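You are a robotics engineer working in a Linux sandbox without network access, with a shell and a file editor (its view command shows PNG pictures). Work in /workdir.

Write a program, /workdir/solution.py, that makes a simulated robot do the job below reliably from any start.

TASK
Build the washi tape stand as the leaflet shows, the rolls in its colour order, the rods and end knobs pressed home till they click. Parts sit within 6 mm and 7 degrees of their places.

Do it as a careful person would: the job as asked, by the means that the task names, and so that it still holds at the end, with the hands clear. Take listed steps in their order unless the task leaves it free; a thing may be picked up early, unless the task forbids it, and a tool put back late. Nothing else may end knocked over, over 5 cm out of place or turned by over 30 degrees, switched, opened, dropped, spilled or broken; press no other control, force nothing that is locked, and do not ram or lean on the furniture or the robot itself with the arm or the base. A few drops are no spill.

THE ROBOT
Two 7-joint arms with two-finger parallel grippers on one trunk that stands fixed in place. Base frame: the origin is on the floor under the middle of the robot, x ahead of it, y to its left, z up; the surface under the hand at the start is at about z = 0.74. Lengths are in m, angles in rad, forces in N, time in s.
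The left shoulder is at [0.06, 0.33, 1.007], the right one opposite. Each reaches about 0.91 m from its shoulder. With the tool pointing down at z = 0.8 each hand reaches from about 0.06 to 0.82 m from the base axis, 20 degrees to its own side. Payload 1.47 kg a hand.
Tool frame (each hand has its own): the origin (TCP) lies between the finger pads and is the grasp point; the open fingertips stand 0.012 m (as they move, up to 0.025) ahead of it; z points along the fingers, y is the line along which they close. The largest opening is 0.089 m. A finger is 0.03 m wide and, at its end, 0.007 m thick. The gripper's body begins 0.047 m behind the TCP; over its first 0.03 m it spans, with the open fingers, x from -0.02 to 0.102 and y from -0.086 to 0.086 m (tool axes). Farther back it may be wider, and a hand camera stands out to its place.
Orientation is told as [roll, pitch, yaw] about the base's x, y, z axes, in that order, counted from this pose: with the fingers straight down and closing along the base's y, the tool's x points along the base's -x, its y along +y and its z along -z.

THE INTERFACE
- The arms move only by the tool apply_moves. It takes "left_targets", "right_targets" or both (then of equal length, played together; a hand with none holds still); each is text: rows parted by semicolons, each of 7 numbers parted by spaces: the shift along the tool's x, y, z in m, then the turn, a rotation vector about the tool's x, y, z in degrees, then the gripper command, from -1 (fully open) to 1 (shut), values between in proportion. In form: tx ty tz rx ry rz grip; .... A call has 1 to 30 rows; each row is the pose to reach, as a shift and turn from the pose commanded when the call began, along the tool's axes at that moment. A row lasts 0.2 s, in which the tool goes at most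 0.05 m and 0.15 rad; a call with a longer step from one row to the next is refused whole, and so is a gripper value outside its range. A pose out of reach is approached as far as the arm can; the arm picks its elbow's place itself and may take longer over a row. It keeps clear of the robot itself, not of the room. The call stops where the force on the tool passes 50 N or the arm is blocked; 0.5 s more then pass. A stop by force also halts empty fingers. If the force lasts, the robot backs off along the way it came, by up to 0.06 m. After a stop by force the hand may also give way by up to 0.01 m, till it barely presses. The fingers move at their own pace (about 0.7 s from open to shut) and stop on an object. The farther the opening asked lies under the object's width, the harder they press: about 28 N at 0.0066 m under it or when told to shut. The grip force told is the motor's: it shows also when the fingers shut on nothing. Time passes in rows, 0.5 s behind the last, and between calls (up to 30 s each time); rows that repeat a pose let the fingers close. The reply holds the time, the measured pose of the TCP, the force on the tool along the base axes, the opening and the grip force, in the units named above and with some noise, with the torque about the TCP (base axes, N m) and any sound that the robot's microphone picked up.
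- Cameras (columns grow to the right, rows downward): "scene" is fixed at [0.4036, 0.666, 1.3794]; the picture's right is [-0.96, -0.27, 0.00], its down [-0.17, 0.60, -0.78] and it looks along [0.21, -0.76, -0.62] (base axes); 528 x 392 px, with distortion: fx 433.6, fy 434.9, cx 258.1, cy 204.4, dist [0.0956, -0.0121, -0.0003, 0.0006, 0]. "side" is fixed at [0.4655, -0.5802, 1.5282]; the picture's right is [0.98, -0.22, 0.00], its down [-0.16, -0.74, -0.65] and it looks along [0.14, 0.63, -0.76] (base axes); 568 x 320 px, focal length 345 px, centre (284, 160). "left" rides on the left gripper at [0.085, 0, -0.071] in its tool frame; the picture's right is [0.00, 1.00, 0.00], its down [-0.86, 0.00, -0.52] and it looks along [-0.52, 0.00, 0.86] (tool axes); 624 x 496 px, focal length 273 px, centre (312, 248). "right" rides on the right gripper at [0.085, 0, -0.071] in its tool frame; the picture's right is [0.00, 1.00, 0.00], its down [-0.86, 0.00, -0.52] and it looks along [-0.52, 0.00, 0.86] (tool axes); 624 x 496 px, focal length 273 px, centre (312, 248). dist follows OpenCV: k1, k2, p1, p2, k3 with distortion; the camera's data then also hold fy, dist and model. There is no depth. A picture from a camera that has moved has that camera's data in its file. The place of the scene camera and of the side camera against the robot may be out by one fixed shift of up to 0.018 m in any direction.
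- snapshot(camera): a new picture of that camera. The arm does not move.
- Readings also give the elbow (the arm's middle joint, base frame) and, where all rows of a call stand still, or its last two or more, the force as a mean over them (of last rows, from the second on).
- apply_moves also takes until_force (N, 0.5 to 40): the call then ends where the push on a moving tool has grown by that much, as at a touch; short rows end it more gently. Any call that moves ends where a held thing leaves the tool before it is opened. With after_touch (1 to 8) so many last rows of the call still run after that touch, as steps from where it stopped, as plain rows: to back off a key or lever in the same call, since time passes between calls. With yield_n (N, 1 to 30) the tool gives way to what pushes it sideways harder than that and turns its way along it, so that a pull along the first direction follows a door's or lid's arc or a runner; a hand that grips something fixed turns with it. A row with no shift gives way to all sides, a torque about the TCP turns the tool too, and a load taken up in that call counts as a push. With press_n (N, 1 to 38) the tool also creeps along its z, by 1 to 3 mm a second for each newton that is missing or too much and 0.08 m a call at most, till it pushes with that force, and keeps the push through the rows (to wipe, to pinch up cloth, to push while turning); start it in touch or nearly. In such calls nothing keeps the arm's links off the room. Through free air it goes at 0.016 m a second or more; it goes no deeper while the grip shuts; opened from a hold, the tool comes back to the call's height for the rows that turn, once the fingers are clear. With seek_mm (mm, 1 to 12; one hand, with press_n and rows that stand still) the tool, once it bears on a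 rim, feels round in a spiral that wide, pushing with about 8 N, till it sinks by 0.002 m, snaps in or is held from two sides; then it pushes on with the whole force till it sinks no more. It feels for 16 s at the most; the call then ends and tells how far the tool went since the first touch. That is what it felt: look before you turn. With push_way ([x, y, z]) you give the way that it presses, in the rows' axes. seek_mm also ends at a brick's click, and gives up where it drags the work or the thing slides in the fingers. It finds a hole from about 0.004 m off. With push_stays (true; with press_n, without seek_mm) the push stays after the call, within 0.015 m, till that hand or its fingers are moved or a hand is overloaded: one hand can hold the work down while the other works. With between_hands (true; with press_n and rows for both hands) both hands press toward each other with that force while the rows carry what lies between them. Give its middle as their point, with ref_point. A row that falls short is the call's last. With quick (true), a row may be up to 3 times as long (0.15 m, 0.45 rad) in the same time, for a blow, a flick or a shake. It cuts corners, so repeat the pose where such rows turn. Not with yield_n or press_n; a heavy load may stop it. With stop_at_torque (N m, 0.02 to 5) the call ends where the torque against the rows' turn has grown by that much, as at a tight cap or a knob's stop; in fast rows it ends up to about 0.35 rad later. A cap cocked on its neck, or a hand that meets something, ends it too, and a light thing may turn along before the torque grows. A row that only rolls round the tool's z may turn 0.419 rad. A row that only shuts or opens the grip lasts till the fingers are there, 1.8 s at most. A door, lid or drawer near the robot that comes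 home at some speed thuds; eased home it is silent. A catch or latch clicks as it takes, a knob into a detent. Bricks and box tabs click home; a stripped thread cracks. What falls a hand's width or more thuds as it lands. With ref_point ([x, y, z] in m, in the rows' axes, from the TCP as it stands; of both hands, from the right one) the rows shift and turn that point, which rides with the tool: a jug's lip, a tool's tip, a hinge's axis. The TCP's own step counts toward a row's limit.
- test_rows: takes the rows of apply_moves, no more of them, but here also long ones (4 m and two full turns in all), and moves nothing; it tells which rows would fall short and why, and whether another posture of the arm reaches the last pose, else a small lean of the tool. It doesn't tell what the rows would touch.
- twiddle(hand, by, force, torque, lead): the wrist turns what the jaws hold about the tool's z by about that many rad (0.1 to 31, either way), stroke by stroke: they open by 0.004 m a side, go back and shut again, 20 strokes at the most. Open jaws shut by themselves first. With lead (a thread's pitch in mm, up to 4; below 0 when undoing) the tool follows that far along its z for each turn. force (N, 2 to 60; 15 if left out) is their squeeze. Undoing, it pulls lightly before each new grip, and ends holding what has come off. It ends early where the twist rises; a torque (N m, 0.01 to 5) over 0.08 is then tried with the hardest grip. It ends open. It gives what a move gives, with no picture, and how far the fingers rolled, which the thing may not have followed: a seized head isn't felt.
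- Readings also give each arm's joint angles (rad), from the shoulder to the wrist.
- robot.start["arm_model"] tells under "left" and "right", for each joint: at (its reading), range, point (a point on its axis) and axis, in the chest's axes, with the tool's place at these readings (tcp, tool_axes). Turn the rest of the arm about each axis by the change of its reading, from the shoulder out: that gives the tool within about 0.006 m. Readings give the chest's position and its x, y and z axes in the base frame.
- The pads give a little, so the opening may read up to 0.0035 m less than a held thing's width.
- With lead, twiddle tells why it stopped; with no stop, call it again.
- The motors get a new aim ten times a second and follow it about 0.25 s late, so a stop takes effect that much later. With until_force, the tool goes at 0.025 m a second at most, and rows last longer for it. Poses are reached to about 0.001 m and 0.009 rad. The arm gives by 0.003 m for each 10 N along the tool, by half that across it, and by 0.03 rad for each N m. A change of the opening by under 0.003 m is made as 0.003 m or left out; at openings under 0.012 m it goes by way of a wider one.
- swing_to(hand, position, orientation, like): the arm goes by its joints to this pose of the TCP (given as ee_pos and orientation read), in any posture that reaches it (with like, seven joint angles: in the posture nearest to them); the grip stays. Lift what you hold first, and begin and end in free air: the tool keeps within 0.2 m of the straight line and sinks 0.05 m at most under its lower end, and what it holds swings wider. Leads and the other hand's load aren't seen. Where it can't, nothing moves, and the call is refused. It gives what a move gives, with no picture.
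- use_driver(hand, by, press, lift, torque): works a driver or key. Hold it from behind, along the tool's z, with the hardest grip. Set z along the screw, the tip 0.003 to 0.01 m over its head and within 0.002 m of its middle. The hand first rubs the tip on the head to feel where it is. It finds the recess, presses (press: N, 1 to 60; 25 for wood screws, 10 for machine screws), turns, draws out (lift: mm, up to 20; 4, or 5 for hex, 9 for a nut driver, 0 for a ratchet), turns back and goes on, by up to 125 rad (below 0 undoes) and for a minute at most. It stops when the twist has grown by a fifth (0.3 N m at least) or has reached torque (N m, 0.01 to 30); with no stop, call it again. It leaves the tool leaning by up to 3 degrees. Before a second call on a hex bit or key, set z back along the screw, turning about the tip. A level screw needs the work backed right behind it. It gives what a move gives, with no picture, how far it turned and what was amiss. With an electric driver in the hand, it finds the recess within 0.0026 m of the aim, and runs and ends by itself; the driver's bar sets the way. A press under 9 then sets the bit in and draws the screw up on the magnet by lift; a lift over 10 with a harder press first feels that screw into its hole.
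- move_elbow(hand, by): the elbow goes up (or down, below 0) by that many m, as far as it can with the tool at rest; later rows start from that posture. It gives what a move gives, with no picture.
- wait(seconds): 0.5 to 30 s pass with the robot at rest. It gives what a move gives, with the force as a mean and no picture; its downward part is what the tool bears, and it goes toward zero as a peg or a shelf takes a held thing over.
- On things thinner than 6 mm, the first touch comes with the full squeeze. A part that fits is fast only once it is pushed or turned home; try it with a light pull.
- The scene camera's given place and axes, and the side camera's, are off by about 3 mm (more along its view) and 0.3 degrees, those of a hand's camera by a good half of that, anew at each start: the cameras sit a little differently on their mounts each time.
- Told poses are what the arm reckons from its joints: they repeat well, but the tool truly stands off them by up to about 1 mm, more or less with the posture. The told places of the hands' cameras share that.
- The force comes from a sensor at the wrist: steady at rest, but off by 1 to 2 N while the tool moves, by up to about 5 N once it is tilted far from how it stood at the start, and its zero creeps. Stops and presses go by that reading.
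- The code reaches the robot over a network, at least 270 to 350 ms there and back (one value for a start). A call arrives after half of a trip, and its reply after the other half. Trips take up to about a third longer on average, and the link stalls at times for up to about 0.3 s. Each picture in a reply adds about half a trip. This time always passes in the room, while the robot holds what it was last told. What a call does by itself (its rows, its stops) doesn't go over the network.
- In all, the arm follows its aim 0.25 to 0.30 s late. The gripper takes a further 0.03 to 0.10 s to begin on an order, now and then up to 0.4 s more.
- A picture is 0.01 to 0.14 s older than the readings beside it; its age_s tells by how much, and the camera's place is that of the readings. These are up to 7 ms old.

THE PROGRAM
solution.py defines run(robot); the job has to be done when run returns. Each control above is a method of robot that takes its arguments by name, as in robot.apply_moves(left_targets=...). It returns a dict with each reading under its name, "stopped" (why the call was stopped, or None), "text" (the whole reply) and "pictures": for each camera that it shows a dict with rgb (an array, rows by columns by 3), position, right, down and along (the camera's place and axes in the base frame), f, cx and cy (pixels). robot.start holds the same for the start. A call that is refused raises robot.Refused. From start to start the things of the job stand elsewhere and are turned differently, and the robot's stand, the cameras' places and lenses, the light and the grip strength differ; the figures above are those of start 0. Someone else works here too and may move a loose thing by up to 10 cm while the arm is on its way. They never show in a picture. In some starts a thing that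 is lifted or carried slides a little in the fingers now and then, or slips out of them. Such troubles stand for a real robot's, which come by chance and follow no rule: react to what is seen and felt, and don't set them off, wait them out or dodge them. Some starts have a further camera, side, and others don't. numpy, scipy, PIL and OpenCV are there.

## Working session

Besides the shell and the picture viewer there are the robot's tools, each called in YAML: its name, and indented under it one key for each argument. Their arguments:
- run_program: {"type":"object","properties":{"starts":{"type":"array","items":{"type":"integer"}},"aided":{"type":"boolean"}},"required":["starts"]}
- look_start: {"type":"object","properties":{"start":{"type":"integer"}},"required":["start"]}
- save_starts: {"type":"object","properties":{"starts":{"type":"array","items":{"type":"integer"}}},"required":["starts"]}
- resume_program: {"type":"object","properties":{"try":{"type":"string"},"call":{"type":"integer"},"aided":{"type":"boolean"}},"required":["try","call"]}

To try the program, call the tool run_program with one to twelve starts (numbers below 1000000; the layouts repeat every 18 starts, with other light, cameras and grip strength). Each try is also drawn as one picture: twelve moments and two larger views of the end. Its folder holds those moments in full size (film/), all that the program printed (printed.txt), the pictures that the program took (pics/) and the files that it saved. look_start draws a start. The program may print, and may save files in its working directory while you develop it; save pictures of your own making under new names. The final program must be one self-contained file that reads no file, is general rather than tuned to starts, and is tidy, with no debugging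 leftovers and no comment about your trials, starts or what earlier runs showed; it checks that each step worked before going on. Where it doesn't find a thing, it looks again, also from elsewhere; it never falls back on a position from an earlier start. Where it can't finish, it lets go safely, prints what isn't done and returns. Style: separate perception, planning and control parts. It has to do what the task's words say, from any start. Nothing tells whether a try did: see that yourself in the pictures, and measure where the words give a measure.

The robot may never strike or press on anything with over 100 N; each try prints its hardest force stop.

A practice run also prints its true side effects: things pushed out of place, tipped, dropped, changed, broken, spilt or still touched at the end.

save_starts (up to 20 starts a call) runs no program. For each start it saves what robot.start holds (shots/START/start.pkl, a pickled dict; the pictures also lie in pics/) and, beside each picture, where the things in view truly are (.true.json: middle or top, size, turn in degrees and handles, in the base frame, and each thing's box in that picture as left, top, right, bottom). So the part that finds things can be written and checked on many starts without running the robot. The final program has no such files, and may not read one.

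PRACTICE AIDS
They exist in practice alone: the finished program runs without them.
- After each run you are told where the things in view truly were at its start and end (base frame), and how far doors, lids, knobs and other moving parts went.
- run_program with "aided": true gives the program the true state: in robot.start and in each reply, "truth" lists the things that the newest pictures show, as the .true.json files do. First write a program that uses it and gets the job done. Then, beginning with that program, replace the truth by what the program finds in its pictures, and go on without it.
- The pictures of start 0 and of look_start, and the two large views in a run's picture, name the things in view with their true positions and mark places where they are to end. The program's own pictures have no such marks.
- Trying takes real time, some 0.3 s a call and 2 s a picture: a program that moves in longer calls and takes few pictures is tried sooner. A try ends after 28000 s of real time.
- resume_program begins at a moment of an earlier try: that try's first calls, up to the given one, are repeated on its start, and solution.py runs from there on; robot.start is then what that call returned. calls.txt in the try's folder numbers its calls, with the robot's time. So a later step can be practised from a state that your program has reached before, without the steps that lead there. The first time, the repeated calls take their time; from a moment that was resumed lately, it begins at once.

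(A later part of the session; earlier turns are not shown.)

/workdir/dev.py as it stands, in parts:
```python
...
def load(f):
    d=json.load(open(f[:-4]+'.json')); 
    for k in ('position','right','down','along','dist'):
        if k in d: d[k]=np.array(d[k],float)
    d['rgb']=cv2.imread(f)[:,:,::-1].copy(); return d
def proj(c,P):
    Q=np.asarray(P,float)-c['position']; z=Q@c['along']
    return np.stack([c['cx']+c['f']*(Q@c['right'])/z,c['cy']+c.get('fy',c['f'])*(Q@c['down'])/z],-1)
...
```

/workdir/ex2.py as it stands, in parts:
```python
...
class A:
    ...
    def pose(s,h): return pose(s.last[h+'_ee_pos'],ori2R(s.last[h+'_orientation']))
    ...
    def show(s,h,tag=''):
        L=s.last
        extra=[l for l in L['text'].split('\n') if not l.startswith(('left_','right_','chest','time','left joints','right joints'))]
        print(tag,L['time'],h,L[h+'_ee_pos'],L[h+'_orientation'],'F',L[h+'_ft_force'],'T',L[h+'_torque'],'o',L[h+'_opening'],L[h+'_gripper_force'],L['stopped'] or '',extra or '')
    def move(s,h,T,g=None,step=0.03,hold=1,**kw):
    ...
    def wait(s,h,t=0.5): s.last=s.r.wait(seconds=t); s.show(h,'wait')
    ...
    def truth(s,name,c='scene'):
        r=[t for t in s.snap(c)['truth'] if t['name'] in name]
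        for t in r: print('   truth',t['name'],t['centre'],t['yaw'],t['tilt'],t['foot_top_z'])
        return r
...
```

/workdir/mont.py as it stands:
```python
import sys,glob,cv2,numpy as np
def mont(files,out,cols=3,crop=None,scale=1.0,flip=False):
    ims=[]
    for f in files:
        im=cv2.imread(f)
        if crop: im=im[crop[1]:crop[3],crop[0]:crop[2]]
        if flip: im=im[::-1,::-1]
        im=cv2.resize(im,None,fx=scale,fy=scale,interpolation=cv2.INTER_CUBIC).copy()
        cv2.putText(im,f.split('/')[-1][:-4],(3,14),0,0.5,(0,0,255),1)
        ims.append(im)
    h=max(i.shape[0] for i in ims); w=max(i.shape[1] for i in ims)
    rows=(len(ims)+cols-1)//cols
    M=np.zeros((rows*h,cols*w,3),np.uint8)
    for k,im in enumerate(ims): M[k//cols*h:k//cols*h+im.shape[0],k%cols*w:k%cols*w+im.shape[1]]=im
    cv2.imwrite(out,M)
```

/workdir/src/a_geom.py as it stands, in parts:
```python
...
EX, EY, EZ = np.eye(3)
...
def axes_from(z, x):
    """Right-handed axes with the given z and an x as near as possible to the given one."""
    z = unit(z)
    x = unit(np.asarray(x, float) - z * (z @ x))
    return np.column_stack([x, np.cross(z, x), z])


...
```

resume_program:
  try: "runs/009_start10"
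  call: 40
  aided: true

```text
start 10: the program ran to its end; ended at 99 s after 19 calls; force stops 0; side effects: washi upright is still touched; washi short is still touched; picture: runs/011_start10/film.png
truly, at the start (base frame, m): upright middle [0.305, 0.001, 0.757], turned -90.0 degrees; washi roll middle [0.507, -0.335, 0.755], turned -162.0 degrees; washi roll middle [0.432, 0.126, 0.756], turned 145.0 degrees; washi roll middle [0.414, -0.274, 0.756], turned 1.0 degrees; washi roll middle [0.48, -0.135, 0.756], turned 90.0 degrees; washi roll middle [0.27, -0.13, 0.756], turned -98.0 degrees; washi roll middle [0.38, 0.21, 0.756], turned 10.0 degrees; washi roll middle [0.527, -0.217, 0.756], turned -166.0 degrees; washi roll middle [0.396, -0.14, 0.756], turned -30.0 degrees; washi roll middle [0.307, -0.329, 0.756], turned 141.0 degrees; long rod middle [0.48, 0.25, 0.809], turned 90.0 degrees; end knob middle [0.295, 0.23, 0.757], turned 90.0 degrees; short rod middle [0.53, 0.076, 0.761], turned 75.0 degrees; end knob middle [0.295, 0.155, 0.757], turned 90.0 degrees; stand base middle [0.45, 0.0, 0.764], turned -90.0 degrees; project board middle [0.39, 0.0, 0.752], turned -90.0 degrees
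truly, at the end (base frame, m): upright middle [0.45, 0.048, 0.832], turned 80.0 degrees; washi roll middle [0.507, -0.335, 0.755], turned -162.0 degrees; washi roll middle [0.432, 0.126, 0.756], turned 145.0 degrees; washi roll middle [0.414, -0.274, 0.756], turned 1.0 degrees; washi roll middle [0.48, -0.135, 0.756], turned 90.0 degrees; washi roll middle [0.27, -0.13, 0.756], turned -98.0 degrees; washi roll middle [0.38, 0.21, 0.756], turned 10.0 degrees; washi roll middle [0.527, -0.217, 0.756], turned -166.0 degrees; washi roll middle [0.396, -0.14, 0.756], turned -30.0 degrees; washi roll middle [0.307, -0.329, 0.756], turned 141.0 degrees; long rod middle [0.48, 0.25, 0.809], turned 90.0 degrees; end knob middle [0.295, 0.23, 0.757], turned 90.0 degrees; short rod middle [0.449, -0.018, 0.877], turned 1.0 degrees; end knob middle [0.295, 0.155, 0.757], turned 90.0 degrees; stand base middle [0.45, 0.0, 0.764], turned -90.0 degrees; project board middle [0.39, 0.0, 0.752], turned -90.0 degrees
swing 72.1 right [0.4503, -0.0505, 1.0202] [-0.002, 0.002, 1.569] F [-0.2, -0.3, 0.0] T [0.04, -0.03, -0.01] o 0.0699 0.1  
    like [ 0.5976  0.0068  0.0254  1.8798 -0.0003  1.2548  2.1939] got [ 0.466  0.007  0.157  1.88  -0.003  1.255  2.196] err (np.float64(0.0006164414002968748), np.float64(0.003349567309722068))
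move 74.4 right [0.5355, 0.0756, 0.9997] [0.0, 0.002, 1.569] F [0.2, 0.3, -0.2] T [-0.05, 0.02, -0.01] o 0.04 0.1  
move 76.7 right [0.5354, 0.0755, 0.8401] [0.0, 0.002, 1.571] F [-0.1, -0.1, -0.1] T [0.02, -0.01, 0.0] o 0.04 0.1  
   truth short rod [0.538, 0.077, 0.761] 3.0 90 [0.744, 0.778]
move 79.7 right [0.538, 0.0754, 0.7761] [0.0, 0.0, 1.571] F [-0.1, -0.1, 0.1] T [0.02, -0.02, 0.0] o 0.04 0.1  
grip 81.0 right [0.5382, 0.0753, 0.7766] [0.005, -0.006, 1.571] F [0.6, -0.6, 0.7] T [0.06, 0.0, -0.02] o 0.0241 27.9  
   truth short rod [0.538, 0.077, 0.761] 0.0 90 [0.744, 0.779]
move 84.1 right [0.5371, 0.0753, 0.9764] [0.007, -0.005, 1.569] F [0.1, -0.1, -0.2] T [0.02, 0.01, -0.01] o 0.0241 27.9  
   truth short rod [0.537, 0.078, 0.961] 0.0 90 [0.943, 0.978]
move 86.7 right [0.4515, -0.0401, 0.9796] [-0.005, -0.003, 1.571] F [0.5, 0.3, 0.4] T [-0.04, 0.05, 0.0] o 0.0241 27.8  
move 88.4 right [0.4492, -0.0203, 0.8922] [-0.002, 0.0, 1.579] F [0.2, -0.2, 0.0] T [0.03, 0.02, 0.0] o 0.0241 27.5  
   truth upright [0.45, 0.048, 0.832] -122.0 90 [0.756, 0.908]
   truth short rod [0.449, -0.018, 0.877] 1.0 89 [0.859, 0.894]
swing 91.3 left [0.4502, 0.1556, 1.0231] [-0.004, -0.786, -1.571] F [0.0, 0.5, 0.1] T [-0.05, 0.01, -0.01] o 0.0888 0.0  
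    like [ 0.0468 -0.2492  0.0044  2.2996  0.8589  1.2047  1.2496] got [ 0.035 -0.244  0.016  2.295  0.859  1.211  1.25 ] err (np.float64(0.0004582575694955335), np.float64(0.004190010246138502))
move 93.4 left [0.4502, 0.0866, 0.9224] [0.005, -0.787, -1.573] F [0.1, 0.4, 0.2] T [-0.01, 0.0, -0.01] o 0.0707 0.1  
move 96.0 left [0.4498, 0.056, 0.8834] [-0.005, -0.78, -1.565] F [0.0, 0.4, 0.3] T [-0.01, 0.0, -0.01] o 0.0707 0.1  
grip 98.0 left [0.4497, 0.0559, 0.8833] [-0.005, -0.78, -1.565] F [0.0, 0.4, 0.2] T [-0.02, 0.0, 0.0] o 0.05 28.1  
   truth upright [0.45, 0.048, 0.832] 75.0 90 [0.756, 0.908]
   truth short rod [0.449, -0.018, 0.877] 1.0 89 [0.859, 0.894]
   truth stand base [0.45, 0.0, 0.764] -90.0 0 [0.749, 0.78]
```

```bash
cd /workdir; tail -2 runs/011_start10/calls.txt; python3 -c "
from mont import *
fs=sorted(f for f in glob.glob('runs/011_start10/pics/*.png') if '000_' not in f)
print(fs)
mont(fs[-7:-5]+fs[-4:],'v/a.png',3,None,1.0)
"
cat src/a_geom.py src/d_kin.py ex2.py > solution.py; cat >> solution.py <<'E'
import warnings; warnings.simplefilter('ignore')
def run(robot):
    a=A(robot); a.g={'left':1,'right':1}
    a.last=robot.wait(seconds=0.5)
    R=axes_from(-EZ,-EY)
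    a.move('right',pose([0.4503,0.0,0.8935],R),step=0.005)
    a.truth(['short rod','upright'],'right')
    for k in range(14):
        a.last=robot.apply_moves(right_targets='-0.001 0 0 0 0 0 1; -0.002 0 0 0 0 0 1; -0.002 0 0 0 0 0 1; -0.002 0 0 0 0 0 1'); a.show('right'); print('     L',a.last['left_ee_pos'],a.last['left_ft_force'])
        if np.linalg.norm(a.last['right_ft_force'])>30: break
    a.truth(['short rod','upright','stand base'],'right')
E
```

```text
58 98.4 s snapshot
59 98.9 s snapshot
['runs/011_start10/pics/060_right.png', 'runs/011_start10/pics/064_right.png', 'runs/011_start10/pics/066_right.png', 'runs/011_start10/pics/070_right.png', 'runs/011_start10/pics/074_left.png', 'runs/011_start10/pics/077_right.png', 'runs/011_start10/pics/079_scene.png']
```

View /workdir/v/a.png

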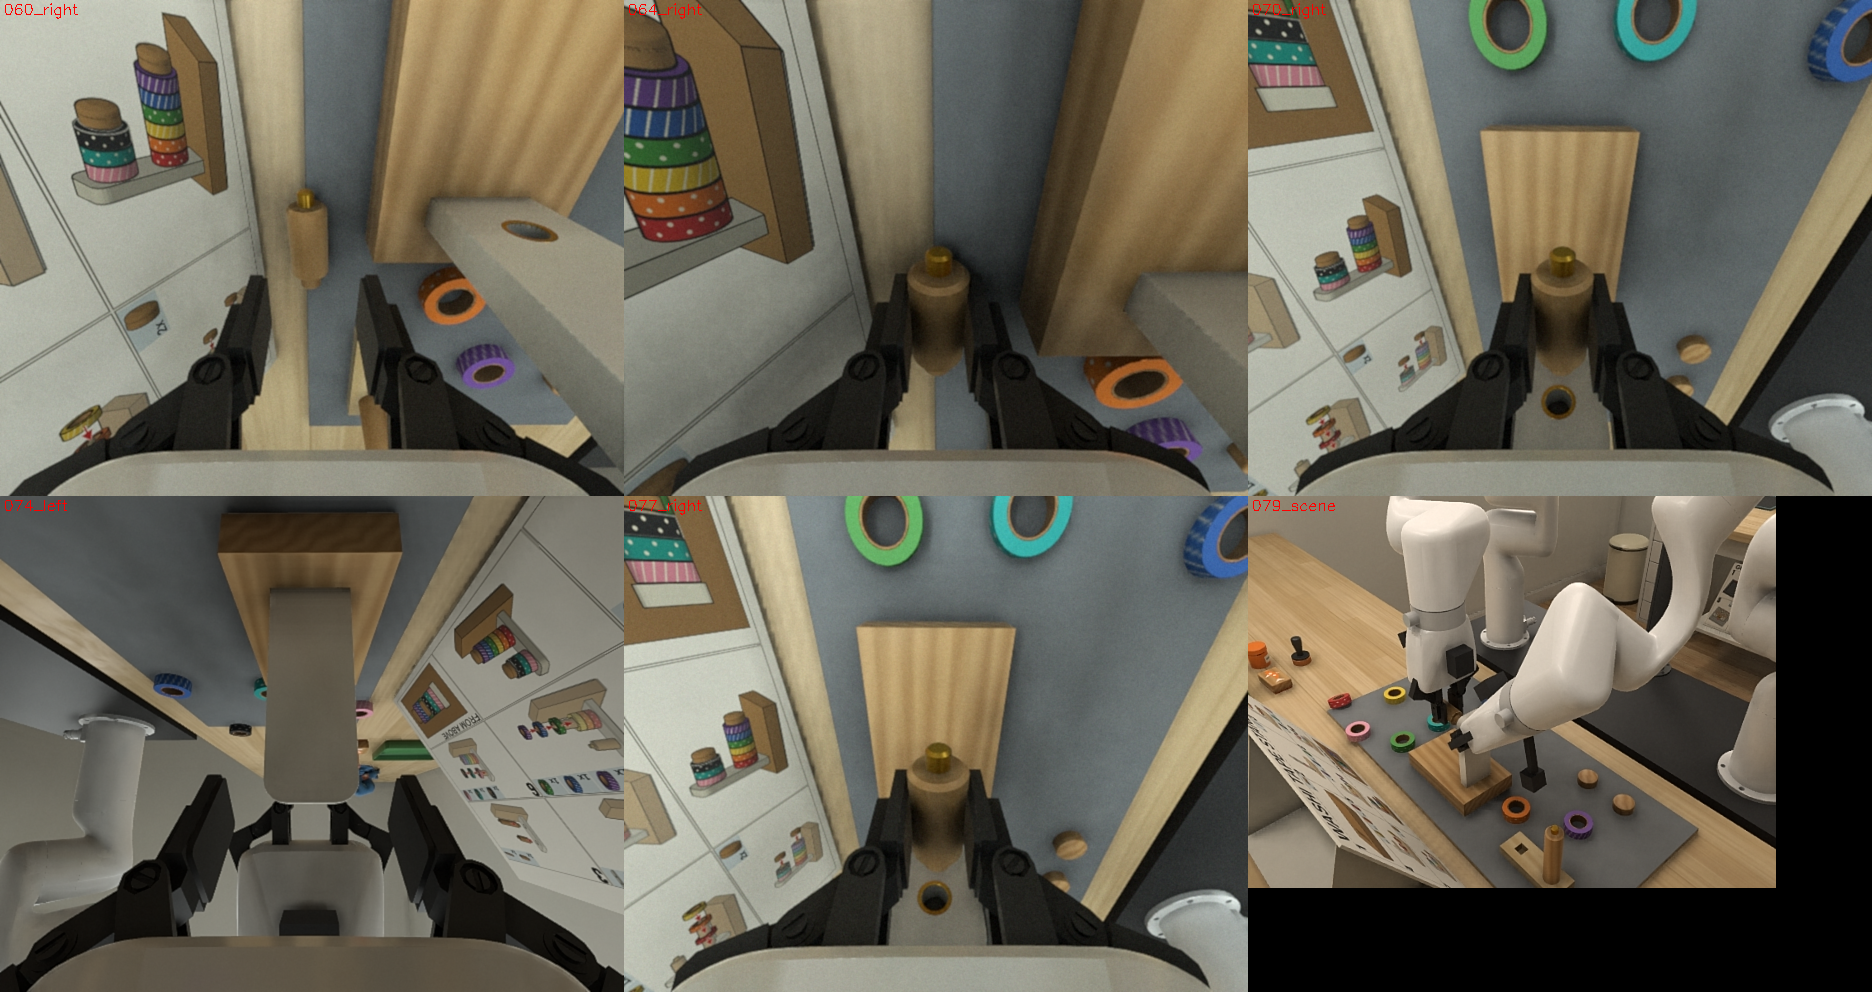

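resume_program:
  try: "runs/011_start10"
  call: 57
  aided: true

```text
start 10: the program ran to its end; ended at 127 s after 18 calls; force stops 0; side effects: washi upright is still touched; washi short is still touched; picture: runs/012_start10/film.png
truly, at the start (base frame, m): upright middle [0.305, 0.001, 0.757], turned -90.0 degrees; washi roll middle [0.507, -0.335, 0.755], turned -162.0 degrees; washi roll middle [0.432, 0.126, 0.756], turned 145.0 degrees; washi roll middle [0.414, -0.274, 0.756], turned 1.0 degrees; washi roll middle [0.48, -0.135, 0.756], turned 90.0 degrees; washi roll middle [0.27, -0.13, 0.756], turned -98.0 degrees; washi roll middle [0.38, 0.21, 0.756], turned 10.0 degrees; washi roll middle [0.527, -0.217, 0.756], turned -166.0 degrees; washi roll middle [0.396, -0.14, 0.756], turned -30.0 degrees; washi roll middle [0.307, -0.329, 0.756], turned 141.0 degrees; long rod middle [0.48, 0.25, 0.809], turned 90.0 degrees; end knob middle [0.295, 0.23, 0.757], turned 90.0 degrees; short rod middle [0.53, 0.076, 0.761], turned 75.0 degrees; end knob middle [0.295, 0.155, 0.757], turned 90.0 degrees; stand base middle [0.45, 0.0, 0.764], turned -90.0 degrees; project board middle [0.39, 0.0, 0.752], turned -90.0 degrees
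truly, at the end (base frame, m): upright middle [0.454, 0.058, 0.832], turned -93.0 degrees; washi roll middle [0.507, -0.335, 0.755], turned -162.0 degrees; washi roll middle [0.432, 0.126, 0.756], turned 145.0 degrees; washi roll middle [0.414, -0.274, 0.756], turned 1.0 degrees; washi roll middle [0.48, -0.135, 0.756], turned 90.0 degrees; washi roll middle [0.27, -0.13, 0.756], turned -98.0 degrees; washi roll middle [0.38, 0.21, 0.756], turned 10.0 degrees; washi roll middle [0.527, -0.217, 0.756], turned -166.0 degrees; washi roll middle [0.396, -0.14, 0.756], turned -30.0 degrees; washi roll middle [0.307, -0.329, 0.756], turned 141.0 degrees; long rod middle [0.48, 0.25, 0.809], turned 90.0 degrees; end knob middle [0.295, 0.23, 0.757], turned 90.0 degrees; short rod middle [0.454, 0.017, 0.878], turned 1.0 degrees; end knob middle [0.295, 0.155, 0.757], turned 90.0 degrees; stand base middle [0.454, 0.008, 0.764], turned -89.0 degrees; project board middle [0.39, 0.0, 0.752], turned -90.0 degrees
ht [0.4508, 0.0022, 0.8933] [-0.002, 0.0, 1.571] F [0.2, -0.1, -0.1] T [0.03, 0.03, 0.0] o 0.0241 27.8  
     L [0.4498, 0.0559, 0.8833] [-0.1, 0.3, 0.2]
 105.4 right [0.4505, 0.0041, 0.8935] [-0.002, 0.0, 1.571] F [0.1, -0.3, 0.0] T [0.05, 0.0, -0.01] o 0.0241 28.5  
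     L [0.4498, 0.0559, 0.8833] [0.1, 0.3, 0.2]
 107.1 right [0.4508, 0.0046, 0.8933] [0.0, 0.002, 1.571] F [-0.5, -3.6, 0.9] T [-0.02, 0.05, 0.03] o 0.0241 28.3  
     L [0.4501, 0.0564, 0.8831] [0.2, 2.3, 0.0]
 108.8 right [0.4512, 0.0055, 0.8934] [0.0, 0.004, 1.571] F [-1.0, -6.2, 1.6] T [0.05, 0.05, 0.06] o 0.0241 28.0  
     L [0.45, 0.0572, 0.8833] [0.3, 4.0, 0.2]
 110.5 right [0.4512, 0.0062, 0.8937] [0.002, 0.005, 1.569] F [-1.6, -8.1, 2.3] T [-0.01, 0.02, 0.07] o 0.0241 27.8  
     L [0.4503, 0.0579, 0.8833] [-0.1, 5.0, 0.1]
 112.2 right [0.4515, 0.0073, 0.8936] [0.002, 0.007, 1.569] F [-1.8, -10.3, 2.8] T [-0.03, 0.03, 0.09] o 0.0241 27.7  
     L [0.4504, 0.0587, 0.8833] [0.2, 6.3, 0.3]
 113.9 right [0.4519, 0.0082, 0.8938] [0.001, 0.009, 1.567] F [-2.0, -11.6, 3.3] T [-0.06, 0.03, 0.1] o 0.0241 28.1  
     L [0.4509, 0.0597, 0.8833] [0.3, 7.7, 0.0]
 115.6 right [0.4522, 0.0092, 0.8936] [0.001, 0.011, 1.567] F [-1.6, -13.5, 3.6] T [-0.08, 0.05, 0.1] o 0.0241 27.7  
     L [0.451, 0.0607, 0.8832] [0.2, 9.1, 0.3]
 117.3 right [0.4526, 0.0102, 0.8937] [0.002, 0.012, 1.566] F [-1.6, -15.4, 4.5] T [-0.04, 0.08, 0.11] o 0.0241 27.8  
     L [0.4514, 0.0615, 0.8832] [0.2, 10.4, 0.1]
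 119.0 right [0.453, 0.0111, 0.8934] [0.002, 0.012, 1.566] F [-1.5, -16.9, 4.9] T [-0.08, 0.05, 0.11] o 0.0241 27.6  
     L [0.4518, 0.0622, 0.8833] [0.1, 11.5, 0.4]
 120.7 right [0.4531, 0.0123, 0.8935] [0.002, 0.014, 1.564] F [-1.5, -18.3, 5.4] T [-0.1, 0.04, 0.11] o 0.0241 27.6  
     L [0.4519, 0.0631, 0.8834] [0.1, 13.0, 0.4]
 122.4 right [0.4536, 0.0132, 0.8934] [0.002, 0.016, 1.564] F [-1.6, -20.3, 5.5] T [-0.1, 0.04, 0.12] o 0.0241 27.9  
     L [0.4524, 0.0643, 0.8833] [0.3, 14.5, 0.5]
 124.1 right [0.4539, 0.0145, 0.8932] [0.002, 0.017, 1.562] F [-1.5, -21.4, 5.7] T [-0.16, 0.04, 0.13] o 0.0241 27.8  
     L [0.4528, 0.0653, 0.8834] [0.3, 16.3, 0.5]
 125.8 right [0.4546, 0.0156, 0.8933] [0.002, 0.021, 1.561] F [-1.2, -22.8, 4.5] T [-0.22, 0.05, 0.12] o 0.0241 28.2  
     L [0.453, 0.0663, 0.8832] [0.1, 17.7, 0.6]
   truth upright [0.454, 0.058, 0.832] -93.0 88 [0.756, 0.908]
   truth short rod [0.454, 0.017, 0.878] 1.0 89 [0.86, 0.896]
   truth stand base [0.454, 0.008, 0.764] -89.0 0 [0.749, 0.78]
```

```bash
cd /workdir; python3 -c "
from mont import *
fs=sorted(f for f in glob.glob('runs/012_start10/pics/*right.png') if '000_' not in f)
print(fs)
mont([sorted(glob.glob('runs/011_start10/pics/*right.png'))[-1]]+fs[-2:],'v/a.png',3,(250,230,374,450),4.5)
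"; head -4 runs/012_start10/printed.txt | cut -c1-250; sed -n '57,62p' runs/012_start10/calls.txt
```

```text
['runs/012_start10/pics/081_right.png', 'runs/012_start10/pics/100_right.png']
move 101.5 right [0.4507, 0.001, 0.8934] [-0.002, 0.0, 1.571] F [0.0, -0.4, -0.2] T [0.05, 0.0, -0.01] o 0.0241 27.6  
   truth upright [0.45, 0.048, 0.832] 170.0 90 [0.756, 0.908]
   truth short rod [0.451, 0.003, 0.878] 1.0 89 [0.86, 0.895]
 103.7 right [0.4508, 0.0022, 0.8933] [-0.002, 0.0, 1.571] F [0.2, -0.1, -0.1] T [0.03, 0.03, 0.0] o 0.0241 27.8  
57 98.0 s apply_moves
58 99.4 s wait
59 101.5 s apply_moves
60 101.8 s snapshot
61 103.7 s apply_moves
62 105.4 s apply_moves
```

View /workdir/v/a.png

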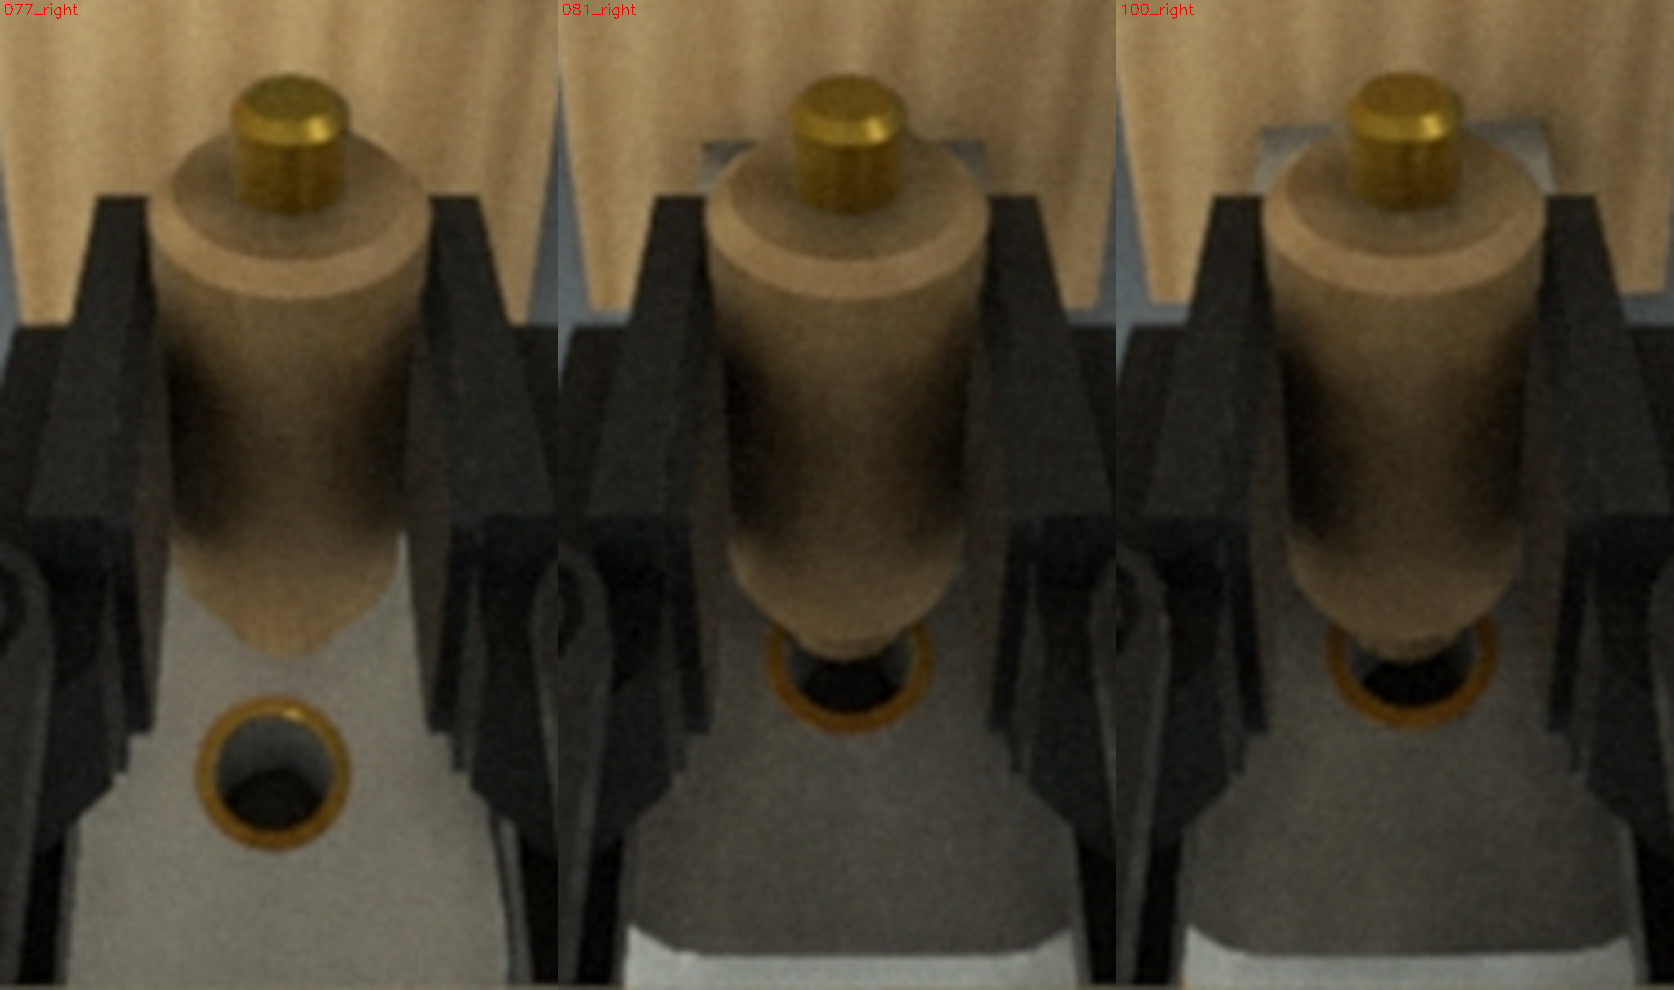

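```bash
cd /workdir; python3 -c "
from dev import *
out=[]
for f,rc in [('runs/011_start10/pics/077_right.png',[0.449,-0.018,0.877]),('runs/012_start10/pics/081_right.png',[0.451,0.003,0.878])]:
    c=load(f); S=4.5; x0,y0=250,130
    im=cv2.resize(c['rgb'][y0:450,x0:374,::-1],None,fx=S,fy=S,interpolation=cv2.INTER_CUBIC).copy()
    t=np.linspace(0,2*np.pi,60)
    def circ(p,r,col):
        P=np.array(p)+r*np.stack([np.cos(t),0*t,np.sin(t)],1)
        for u in (proj(c,P)-[x0,y0])*S: cv2.circle(im,tuple(int(v) for v in u),1,col,-1)
    circ([0.45,0.040,0.878],0.0092,(0,255,0)); circ([0.45,0.040,0.814],0.0092,(0,255,0))
    rc=np.array(rc)
    circ(rc+[0,0.034,0],0.0068,(0,0,255)); circ(rc+[0,0.022,0],0.012,(0,0,255)); circ(rc+[0,-0.0235,0],0.012,(0,0,255)); circ(rc+[0,-0.034,0],0.0048,(0,0,255))
    for z in (0.908,0.78):
      for x in np.linspace(-0.025,0.025,20): u=(proj(c,[0.45+x,0.04,z])-[x0,y0])*S; cv2.circle(im,tuple(int(v) for v in u),1,(255,0,0),-1)
    out.append(im[400:])
cv2.imwrite('v/a.png',np.hstack(out))
"
```

```text
(no output)
```

View /workdir/v/a.png

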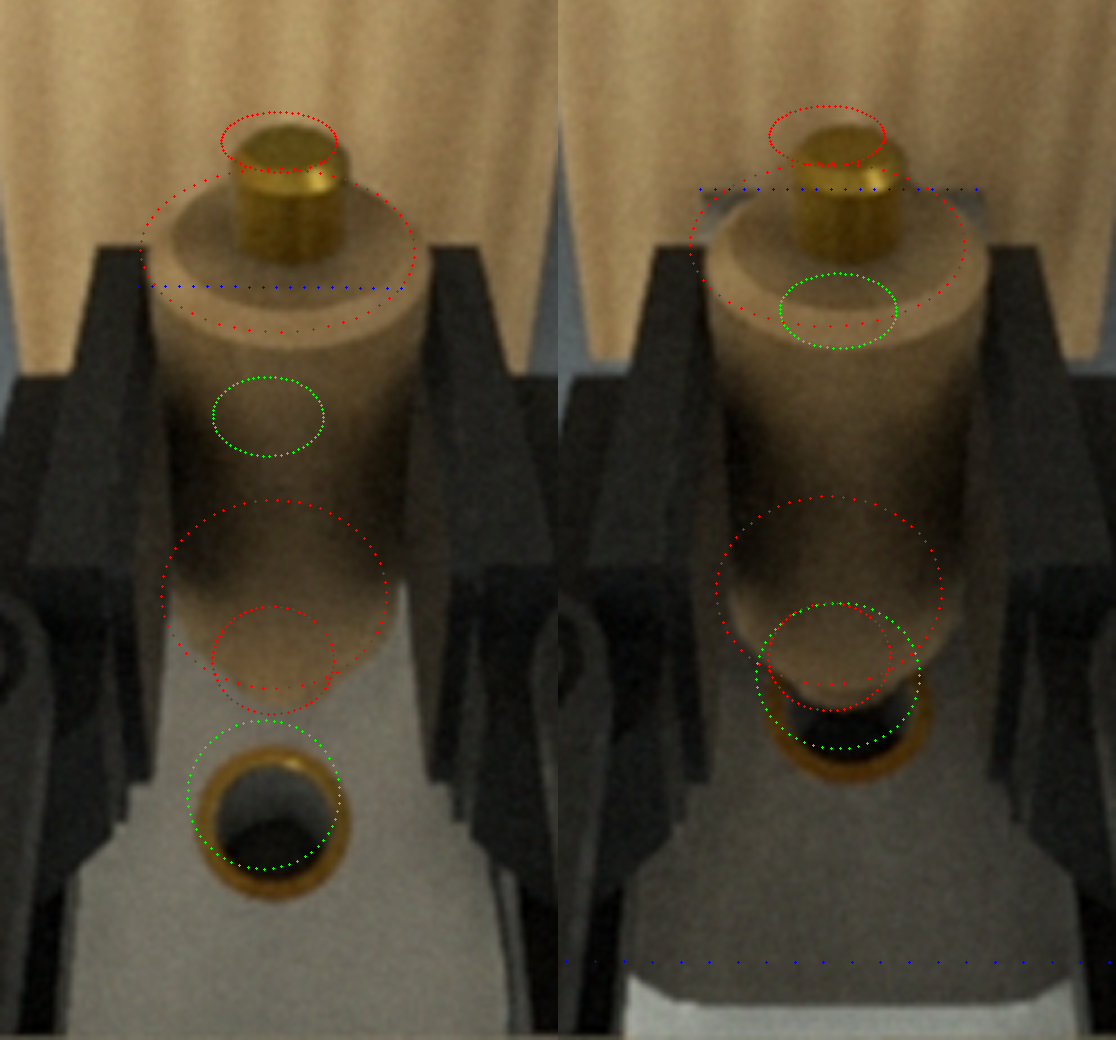

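```bash
cd /workdir; ls; ls runs src v | head -100; cat src/a_geom.py; cat src/d_kin.py; cat ex2.py; cat dev.py truthlib.py mont.py
```

```text
dev.py
ex2.py
ex_head.py
exp_rod.py
mont.py
pics
runs
shots
solution.py
src
start0
t_kin.py
truthlib.py
v
runs:
002_start2
003_start10
004_start10
005_start10
006_start10
007_start10
008_start10
009_start10
010_start10
011_start10
012_start10

src:
a_geom.py
d_kin.py

v:
a.png
b.png
l006.png
l013.png
l015.png
m_scene0.png
m_scene1.png
m_scene2.png
"""Builds the washi tape stand: upright, two rods, nine rolls in colour order, two end knobs."""
import cv2
import numpy as np
from scipy import ndimage
from scipy.optimize import least_squares
from scipy.spatial.transform import Rotation

# ======================================================================================
# Geometry helpers
# ======================================================================================

EX, EY, EZ = np.eye(3)
TOOL_DOWN = np.diag([-1.0, 1.0, -1.0])
HANDS = ("left", "right")


def unit(v):
    v = np.asarray(v, float)
    return v / np.linalg.norm(v, axis=-1, keepdims=True)


def rot(vector):
    return Rotation.from_rotvec(vector).as_matrix()


def rotvec(matrix):
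    return Rotation.from_matrix(matrix).as_rotvec()


def pose(position=(0, 0, 0), axes=np.eye(3)):
    T = np.eye(4)
    T[:3, :3], T[:3, 3] = axes, position
    return T


def inverse(T):
    return pose(-T[:3, :3].T @ T[:3, 3], T[:3, :3].T)


def apply(T, points):
    return np.asarray(points, float) @ T[:3, :3].T + T[:3, 3]


def shifted(T, shift):
    return pose(T[:3, 3] + shift, T[:3, :3])


def axes_from(z, x):
    """Right-handed axes with the given z and an x as near as possible to the given one."""
    z = unit(z)
    x = unit(np.asarray(x, float) - z * (z @ x))
    return np.column_stack([x, np.cross(z, x), z])


def heading(angle):
    return np.array([np.cos(angle), np.sin(angle), 0.0])


def turn_between(a, b):
    """The smallest rotation that takes direction a to direction b."""
    axis = np.cross(unit(a), unit(b))
    size = np.linalg.norm(axis)
    return np.eye(3) if size < 1e-9 else rot(axis / size * np.arctan2(size, unit(a) @ unit(b)))


def blend(A, B, share):
    return pose(A[:3, 3] + share * (B[:3, 3] - A[:3, 3]),
                A[:3, :3] @ rot(share * rotvec(A[:3, :3].T @ B[:3, :3])))


def gap(A, B):
    """Distance and angle between two poses."""
    return np.linalg.norm(A[:3, 3] - B[:3, 3]), np.linalg.norm(rotvec(A[:3, :3].T @ B[:3, :3]))


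def other(hand):
    return HANDS[1 - HANDS.index(hand)]


class Arm:
    """Forward and inverse kinematics of one arm, for many postures at once."""

    def __init__(self, start, hand):
        model = start["arm_model"][hand]
        chest = pose(start["chest position"], np.array(start["chest axes"]).T)
        self.rest = np.array(model["at"])
        self.low, self.high = np.array(model["range"]).T
        self.points = apply(chest, model["point"])
        self.axes = unit(np.array(model["axis"]) @ chest[:3, :3].T)
        axes = np.array(model["tool_axes"])
        self.tool = chest @ pose(model["tcp"], axes_from(axes[2], axes[0]))
        self.cross = np.array([np.cross(np.eye(3), a) for a in self.axes])

    def forward(self, q):
        """Tool poses, joint points and joint axes for the postures q (n x 7)."""
        q = np.atleast_2d(q)
        R, t = np.tile(np.eye(3), (len(q), 1, 1)), np.zeros((len(q), 3))
        points, axes = np.empty((2, len(q), 7, 3))
        for j, K in enumerate(self.cross):
            points[:, j], axes[:, j] = R @ self.points[j] + t, R @ self.axes[j]
            angle = (q[:, j] - self.rest[j])[:, None, None]
            R = R @ (np.eye(3) + np.sin(angle) * K + (1 - np.cos(angle)) * (K @ K))
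            t = points[:, j] - R @ self.points[j]
        T = np.tile(np.eye(4), (len(q), 1, 1))
        T[:, :3, :3], T[:, :3, 3] = R @ self.tool[:3, :3], R @ self.tool[:3, 3] + t
        return T, points, axes

    @staticmethod
    def jacobian(T, points, axes):
        linear = np.cross(axes, T[:, None, :3, 3] - points)
        return np.concatenate([linear, 0.25 * axes], 2).transpose(0, 2, 1)

    def solve(self, targets, seeds, rounds=40, margin=0.08):
        """Postures near the seeds that reach the targets, and which of them do."""
        q = np.array(np.atleast_2d(seeds), float)
        targets = np.broadcast_to(targets, (len(q), 4, 4))
        for step in range(rounds + 1):
            T, points, axes = self.forward(q)
            turn = Rotation.from_matrix(targets[:, :3, :3] @ T[:, :3, :3].transpose(0, 2, 1)).as_rotvec()
            error = np.concatenate([targets[:, :3, 3] - T[:, :3, 3], 0.25 * turn], 1)
            size = np.linalg.norm(error, axis=1)
            if step == rounds or size.max() < 2e-5:
                return q, size < 3e-4
            J = self.jacobian(T, points, axes)
            damping = (1e-5 + 0.03 * size ** 2)[:, None, None] * np.eye(6)
            dq = (J.transpose(0, 2, 1) @ np.linalg.solve(J @ J.transpose(0, 2, 1) + damping, error[..., None]))[..., 0]
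            q += dq / np.maximum(1, np.abs(dq).max(1, keepdims=True) / 0.5)
            spin = [0, 2, 4, 6]
            q[:, spin] = (q[:, spin] + np.pi) % (2 * np.pi) - np.pi
            q = np.clip(q, self.low + margin, self.high - margin)

    def agility(self, q):
        """The smallest singular value of the Jacobian: near zero, the arm cannot move freely."""
        return np.linalg.svd(self.jacobian(*self.forward(q)), compute_uv=False)[:, -1]

    def room(self, q):
        """How far the tightest joint is from its end."""
        return np.minimum(q - self.low, self.high - q).min(-1)

np.set_printoptions(precision=4,suppress=True,linewidth=200)
def ori2R(o): return Rotation.from_euler('xyz',o).as_matrix()@TOOL_DOWN
def R2ori(R): return Rotation.from_matrix(R@TOOL_DOWN).as_euler('xyz')
class A:
    def __init__(s,robot):
        s.r=robot; s.last=robot.start; s.g={'left':-1,'right':-1}; s.arms={h:Arm(robot.start,h) for h in HANDS}
    def pose(s,h): return pose(s.last[h+'_ee_pos'],ori2R(s.last[h+'_orientation']))
    def q(s,h): return np.array(s.last[h+'_joint angles'])
    def show(s,h,tag=''):
        L=s.last
        extra=[l for l in L['text'].split('\n') if not l.startswith(('left_','right_','chest','time','left joints','right joints'))]
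        print(tag,L['time'],h,L[h+'_ee_pos'],L[h+'_orientation'],'F',L[h+'_ft_force'],'T',L[h+'_torque'],'o',L[h+'_opening'],L[h+'_gripper_force'],L['stopped'] or '',extra or '')
    def move(s,h,T,g=None,step=0.03,hold=1,**kw):
        if g is not None: s.g[h]=g
        g=s.g[h]
        D=inverse(s.pose(h))@T; d=D[:3,3]; rv=rotvec(D[:3,:3])
        n=int(min(30-hold,max(1,np.ceil(np.linalg.norm(d)/step),np.ceil(np.linalg.norm(rv)/0.12))))
        rows=[' '.join('%.5f'%v for v in [*(d*k/n),*np.degrees(rv*k/n),g]) for k in range(1,n+1)]
        rows+=[rows[-1]]*hold
        s.last=s.r.apply_moves(**{h+'_targets':'; '.join(rows)},**kw)
        s.show(h,'move')
        return s.last
    def rel(s,h,d,**kw): return s.move(h,shifted(s.pose(h),d),**kw)
    def rows(s,h,n=10,**kw):
        s.last=s.r.apply_moves(**{h+'_targets':'; '.join(['0 0 0 0 0 0 %.4f'%s.g[h]]*n)},**kw); s.show(h,'rows')
    def grip(s,h,g):
        s.g[h]=g
        s.last=s.r.apply_moves(**{h+'_targets':'0 0 0 0 0 0 %.4f'%g})
        s.show(h,'grip')
    def open(s,h,w): s.grip(h,1-2*w/0.089)
    def wait(s,h,t=0.5): s.last=s.r.wait(seconds=t); s.show(h,'wait')
    def snap(s,c): return s.r.snapshot(camera=c)
    def truth(s,name,c='scene'):
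        r=[t for t in s.snap(c)['truth'] if t['name'] in name]
        for t in r: print('   truth',t['name'],t['centre'],t['yaw'],t['tilt'],t['foot_top_z'])
        return r
    def best(s,h,T,n=200):
        a=s.arms[h]; rng=np.random.default_rng(0)
        seeds=rng.uniform([-1.5,-0.8,-1.2,1,-2,0,-3],[1.5,0.8,1.2,2.6,2,2,3],(n,7))
        q,ok=a.solve(T,seeds); q=q[ok]
        el=a.forward(q)[1][:,3,2]
        sc=np.minimum(a.agility(q)/0.1,1)+np.minimum(a.room(q)/0.5,1)+np.minimum((el-1.0)/0.2,1)-0.05*np.abs(q[:,[0,2,4]]).sum(1)-0.05*np.abs(q-s.q(h)).sum(1)
        return q[sc.argmax()]
    def swing(s,h,T):
        q=s.best(h,T)
        s.last=s.r.swing_to(hand=h,position=[float(v) for v in T[:3,3]],orientation=[float(v) for v in R2ori(T[:3,:3])],like=[float(v) for v in q])
        s.show(h,'swing'); print('    like',q,'got',s.q(h),'err',gap(T,s.pose(h)))
import json,cv2,numpy as np
def load(f):
    d=json.load(open(f[:-4]+'.json')); 
    for k in ('position','right','down','along','dist'):
        if k in d: d[k]=np.array(d[k],float)
    d['rgb']=cv2.imread(f)[:,:,::-1].copy(); return d
def proj(c,P):
    Q=np.asarray(P,float)-c['position']; z=Q@c['along']
    return np.stack([c['cx']+c['f']*(Q@c['right'])/z,c['cy']+c.get('fy',c['f'])*(Q@c['down'])/z],-1)
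def rect(c,o,u,v,hw,hh,res=0.0002,grid=0.005):
    a=np.arange(-hw,hw,res); b=np.arange(-hh,hh,res)
    P=np.array(o)+a[None,:,None]*np.array(u)+b[:,None,None]*np.array(v)
    uv=proj(c,P).astype(np.float32)-0.5
    im=cv2.remap(c['rgb'],uv[...,0],uv[...,1],cv2.INTER_CUBIC)[:,:,::-1].copy()
    if grid:
        for k in range(-40,41):
            x=int(round((k*grid+hw)/res)); y=int(round((k*grid+hh)/res))
            L=12 if k%2==0 else 6
            cv2.line(im,(x,0),(x,L),(0,0,255),1); cv2.line(im,(0,y),(L,y),(0,0,255),1)
            if k%2==0:
                cv2.putText(im,str(int(round(k*grid*1000))),(x-8,24),0,0.35,(0,255,255),1); cv2.putText(im,str(int(round(k*grid*1000))),(14,y+4),0,0.35,(0,255,255),1)
            for j in range(-40,41,2):
                if k%2==0: cv2.circle(im,(x,int(round((j*grid+hh)/res))),1,(0,0,255),-1)
    return im
import json,glob,pickle,numpy as np
def truth(i):
    T={}
    for f in sorted(glob.glob(f'/workdir/shots/{i}/pics/*.true.json')):
        for t in json.load(open(f))['things']:
            T[(t['name'],tuple(t['centre']))]=t
    return sorted(T.values(),key=lambda t:(t['name'],t['centre'][1]))
import sys,glob,cv2,numpy as np
def mont(files,out,cols=3,crop=None,scale=1.0,flip=False):
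    ims=[]
    for f in files:
        im=cv2.imread(f)
        if crop: im=im[crop[1]:crop[3],crop[0]:crop[2]]
        if flip: im=im[::-1,::-1]
        im=cv2.resize(im,None,fx=scale,fy=scale,interpolation=cv2.INTER_CUBIC).copy()
        cv2.putText(im,f.split('/')[-1][:-4],(3,14),0,0.5,(0,0,255),1)
        ims.append(im)
    h=max(i.shape[0] for i in ims); w=max(i.shape[1] for i in ims)
    rows=(len(ims)+cols-1)//cols
    M=np.zeros((rows*h,cols*w,3),np.uint8)
    for k,im in enumerate(ims): M[k//cols*h:k//cols*h+im.shape[0],k%cols*w:k%cols*w+im.shape[1]]=im
    cv2.imwrite(out,M)
```

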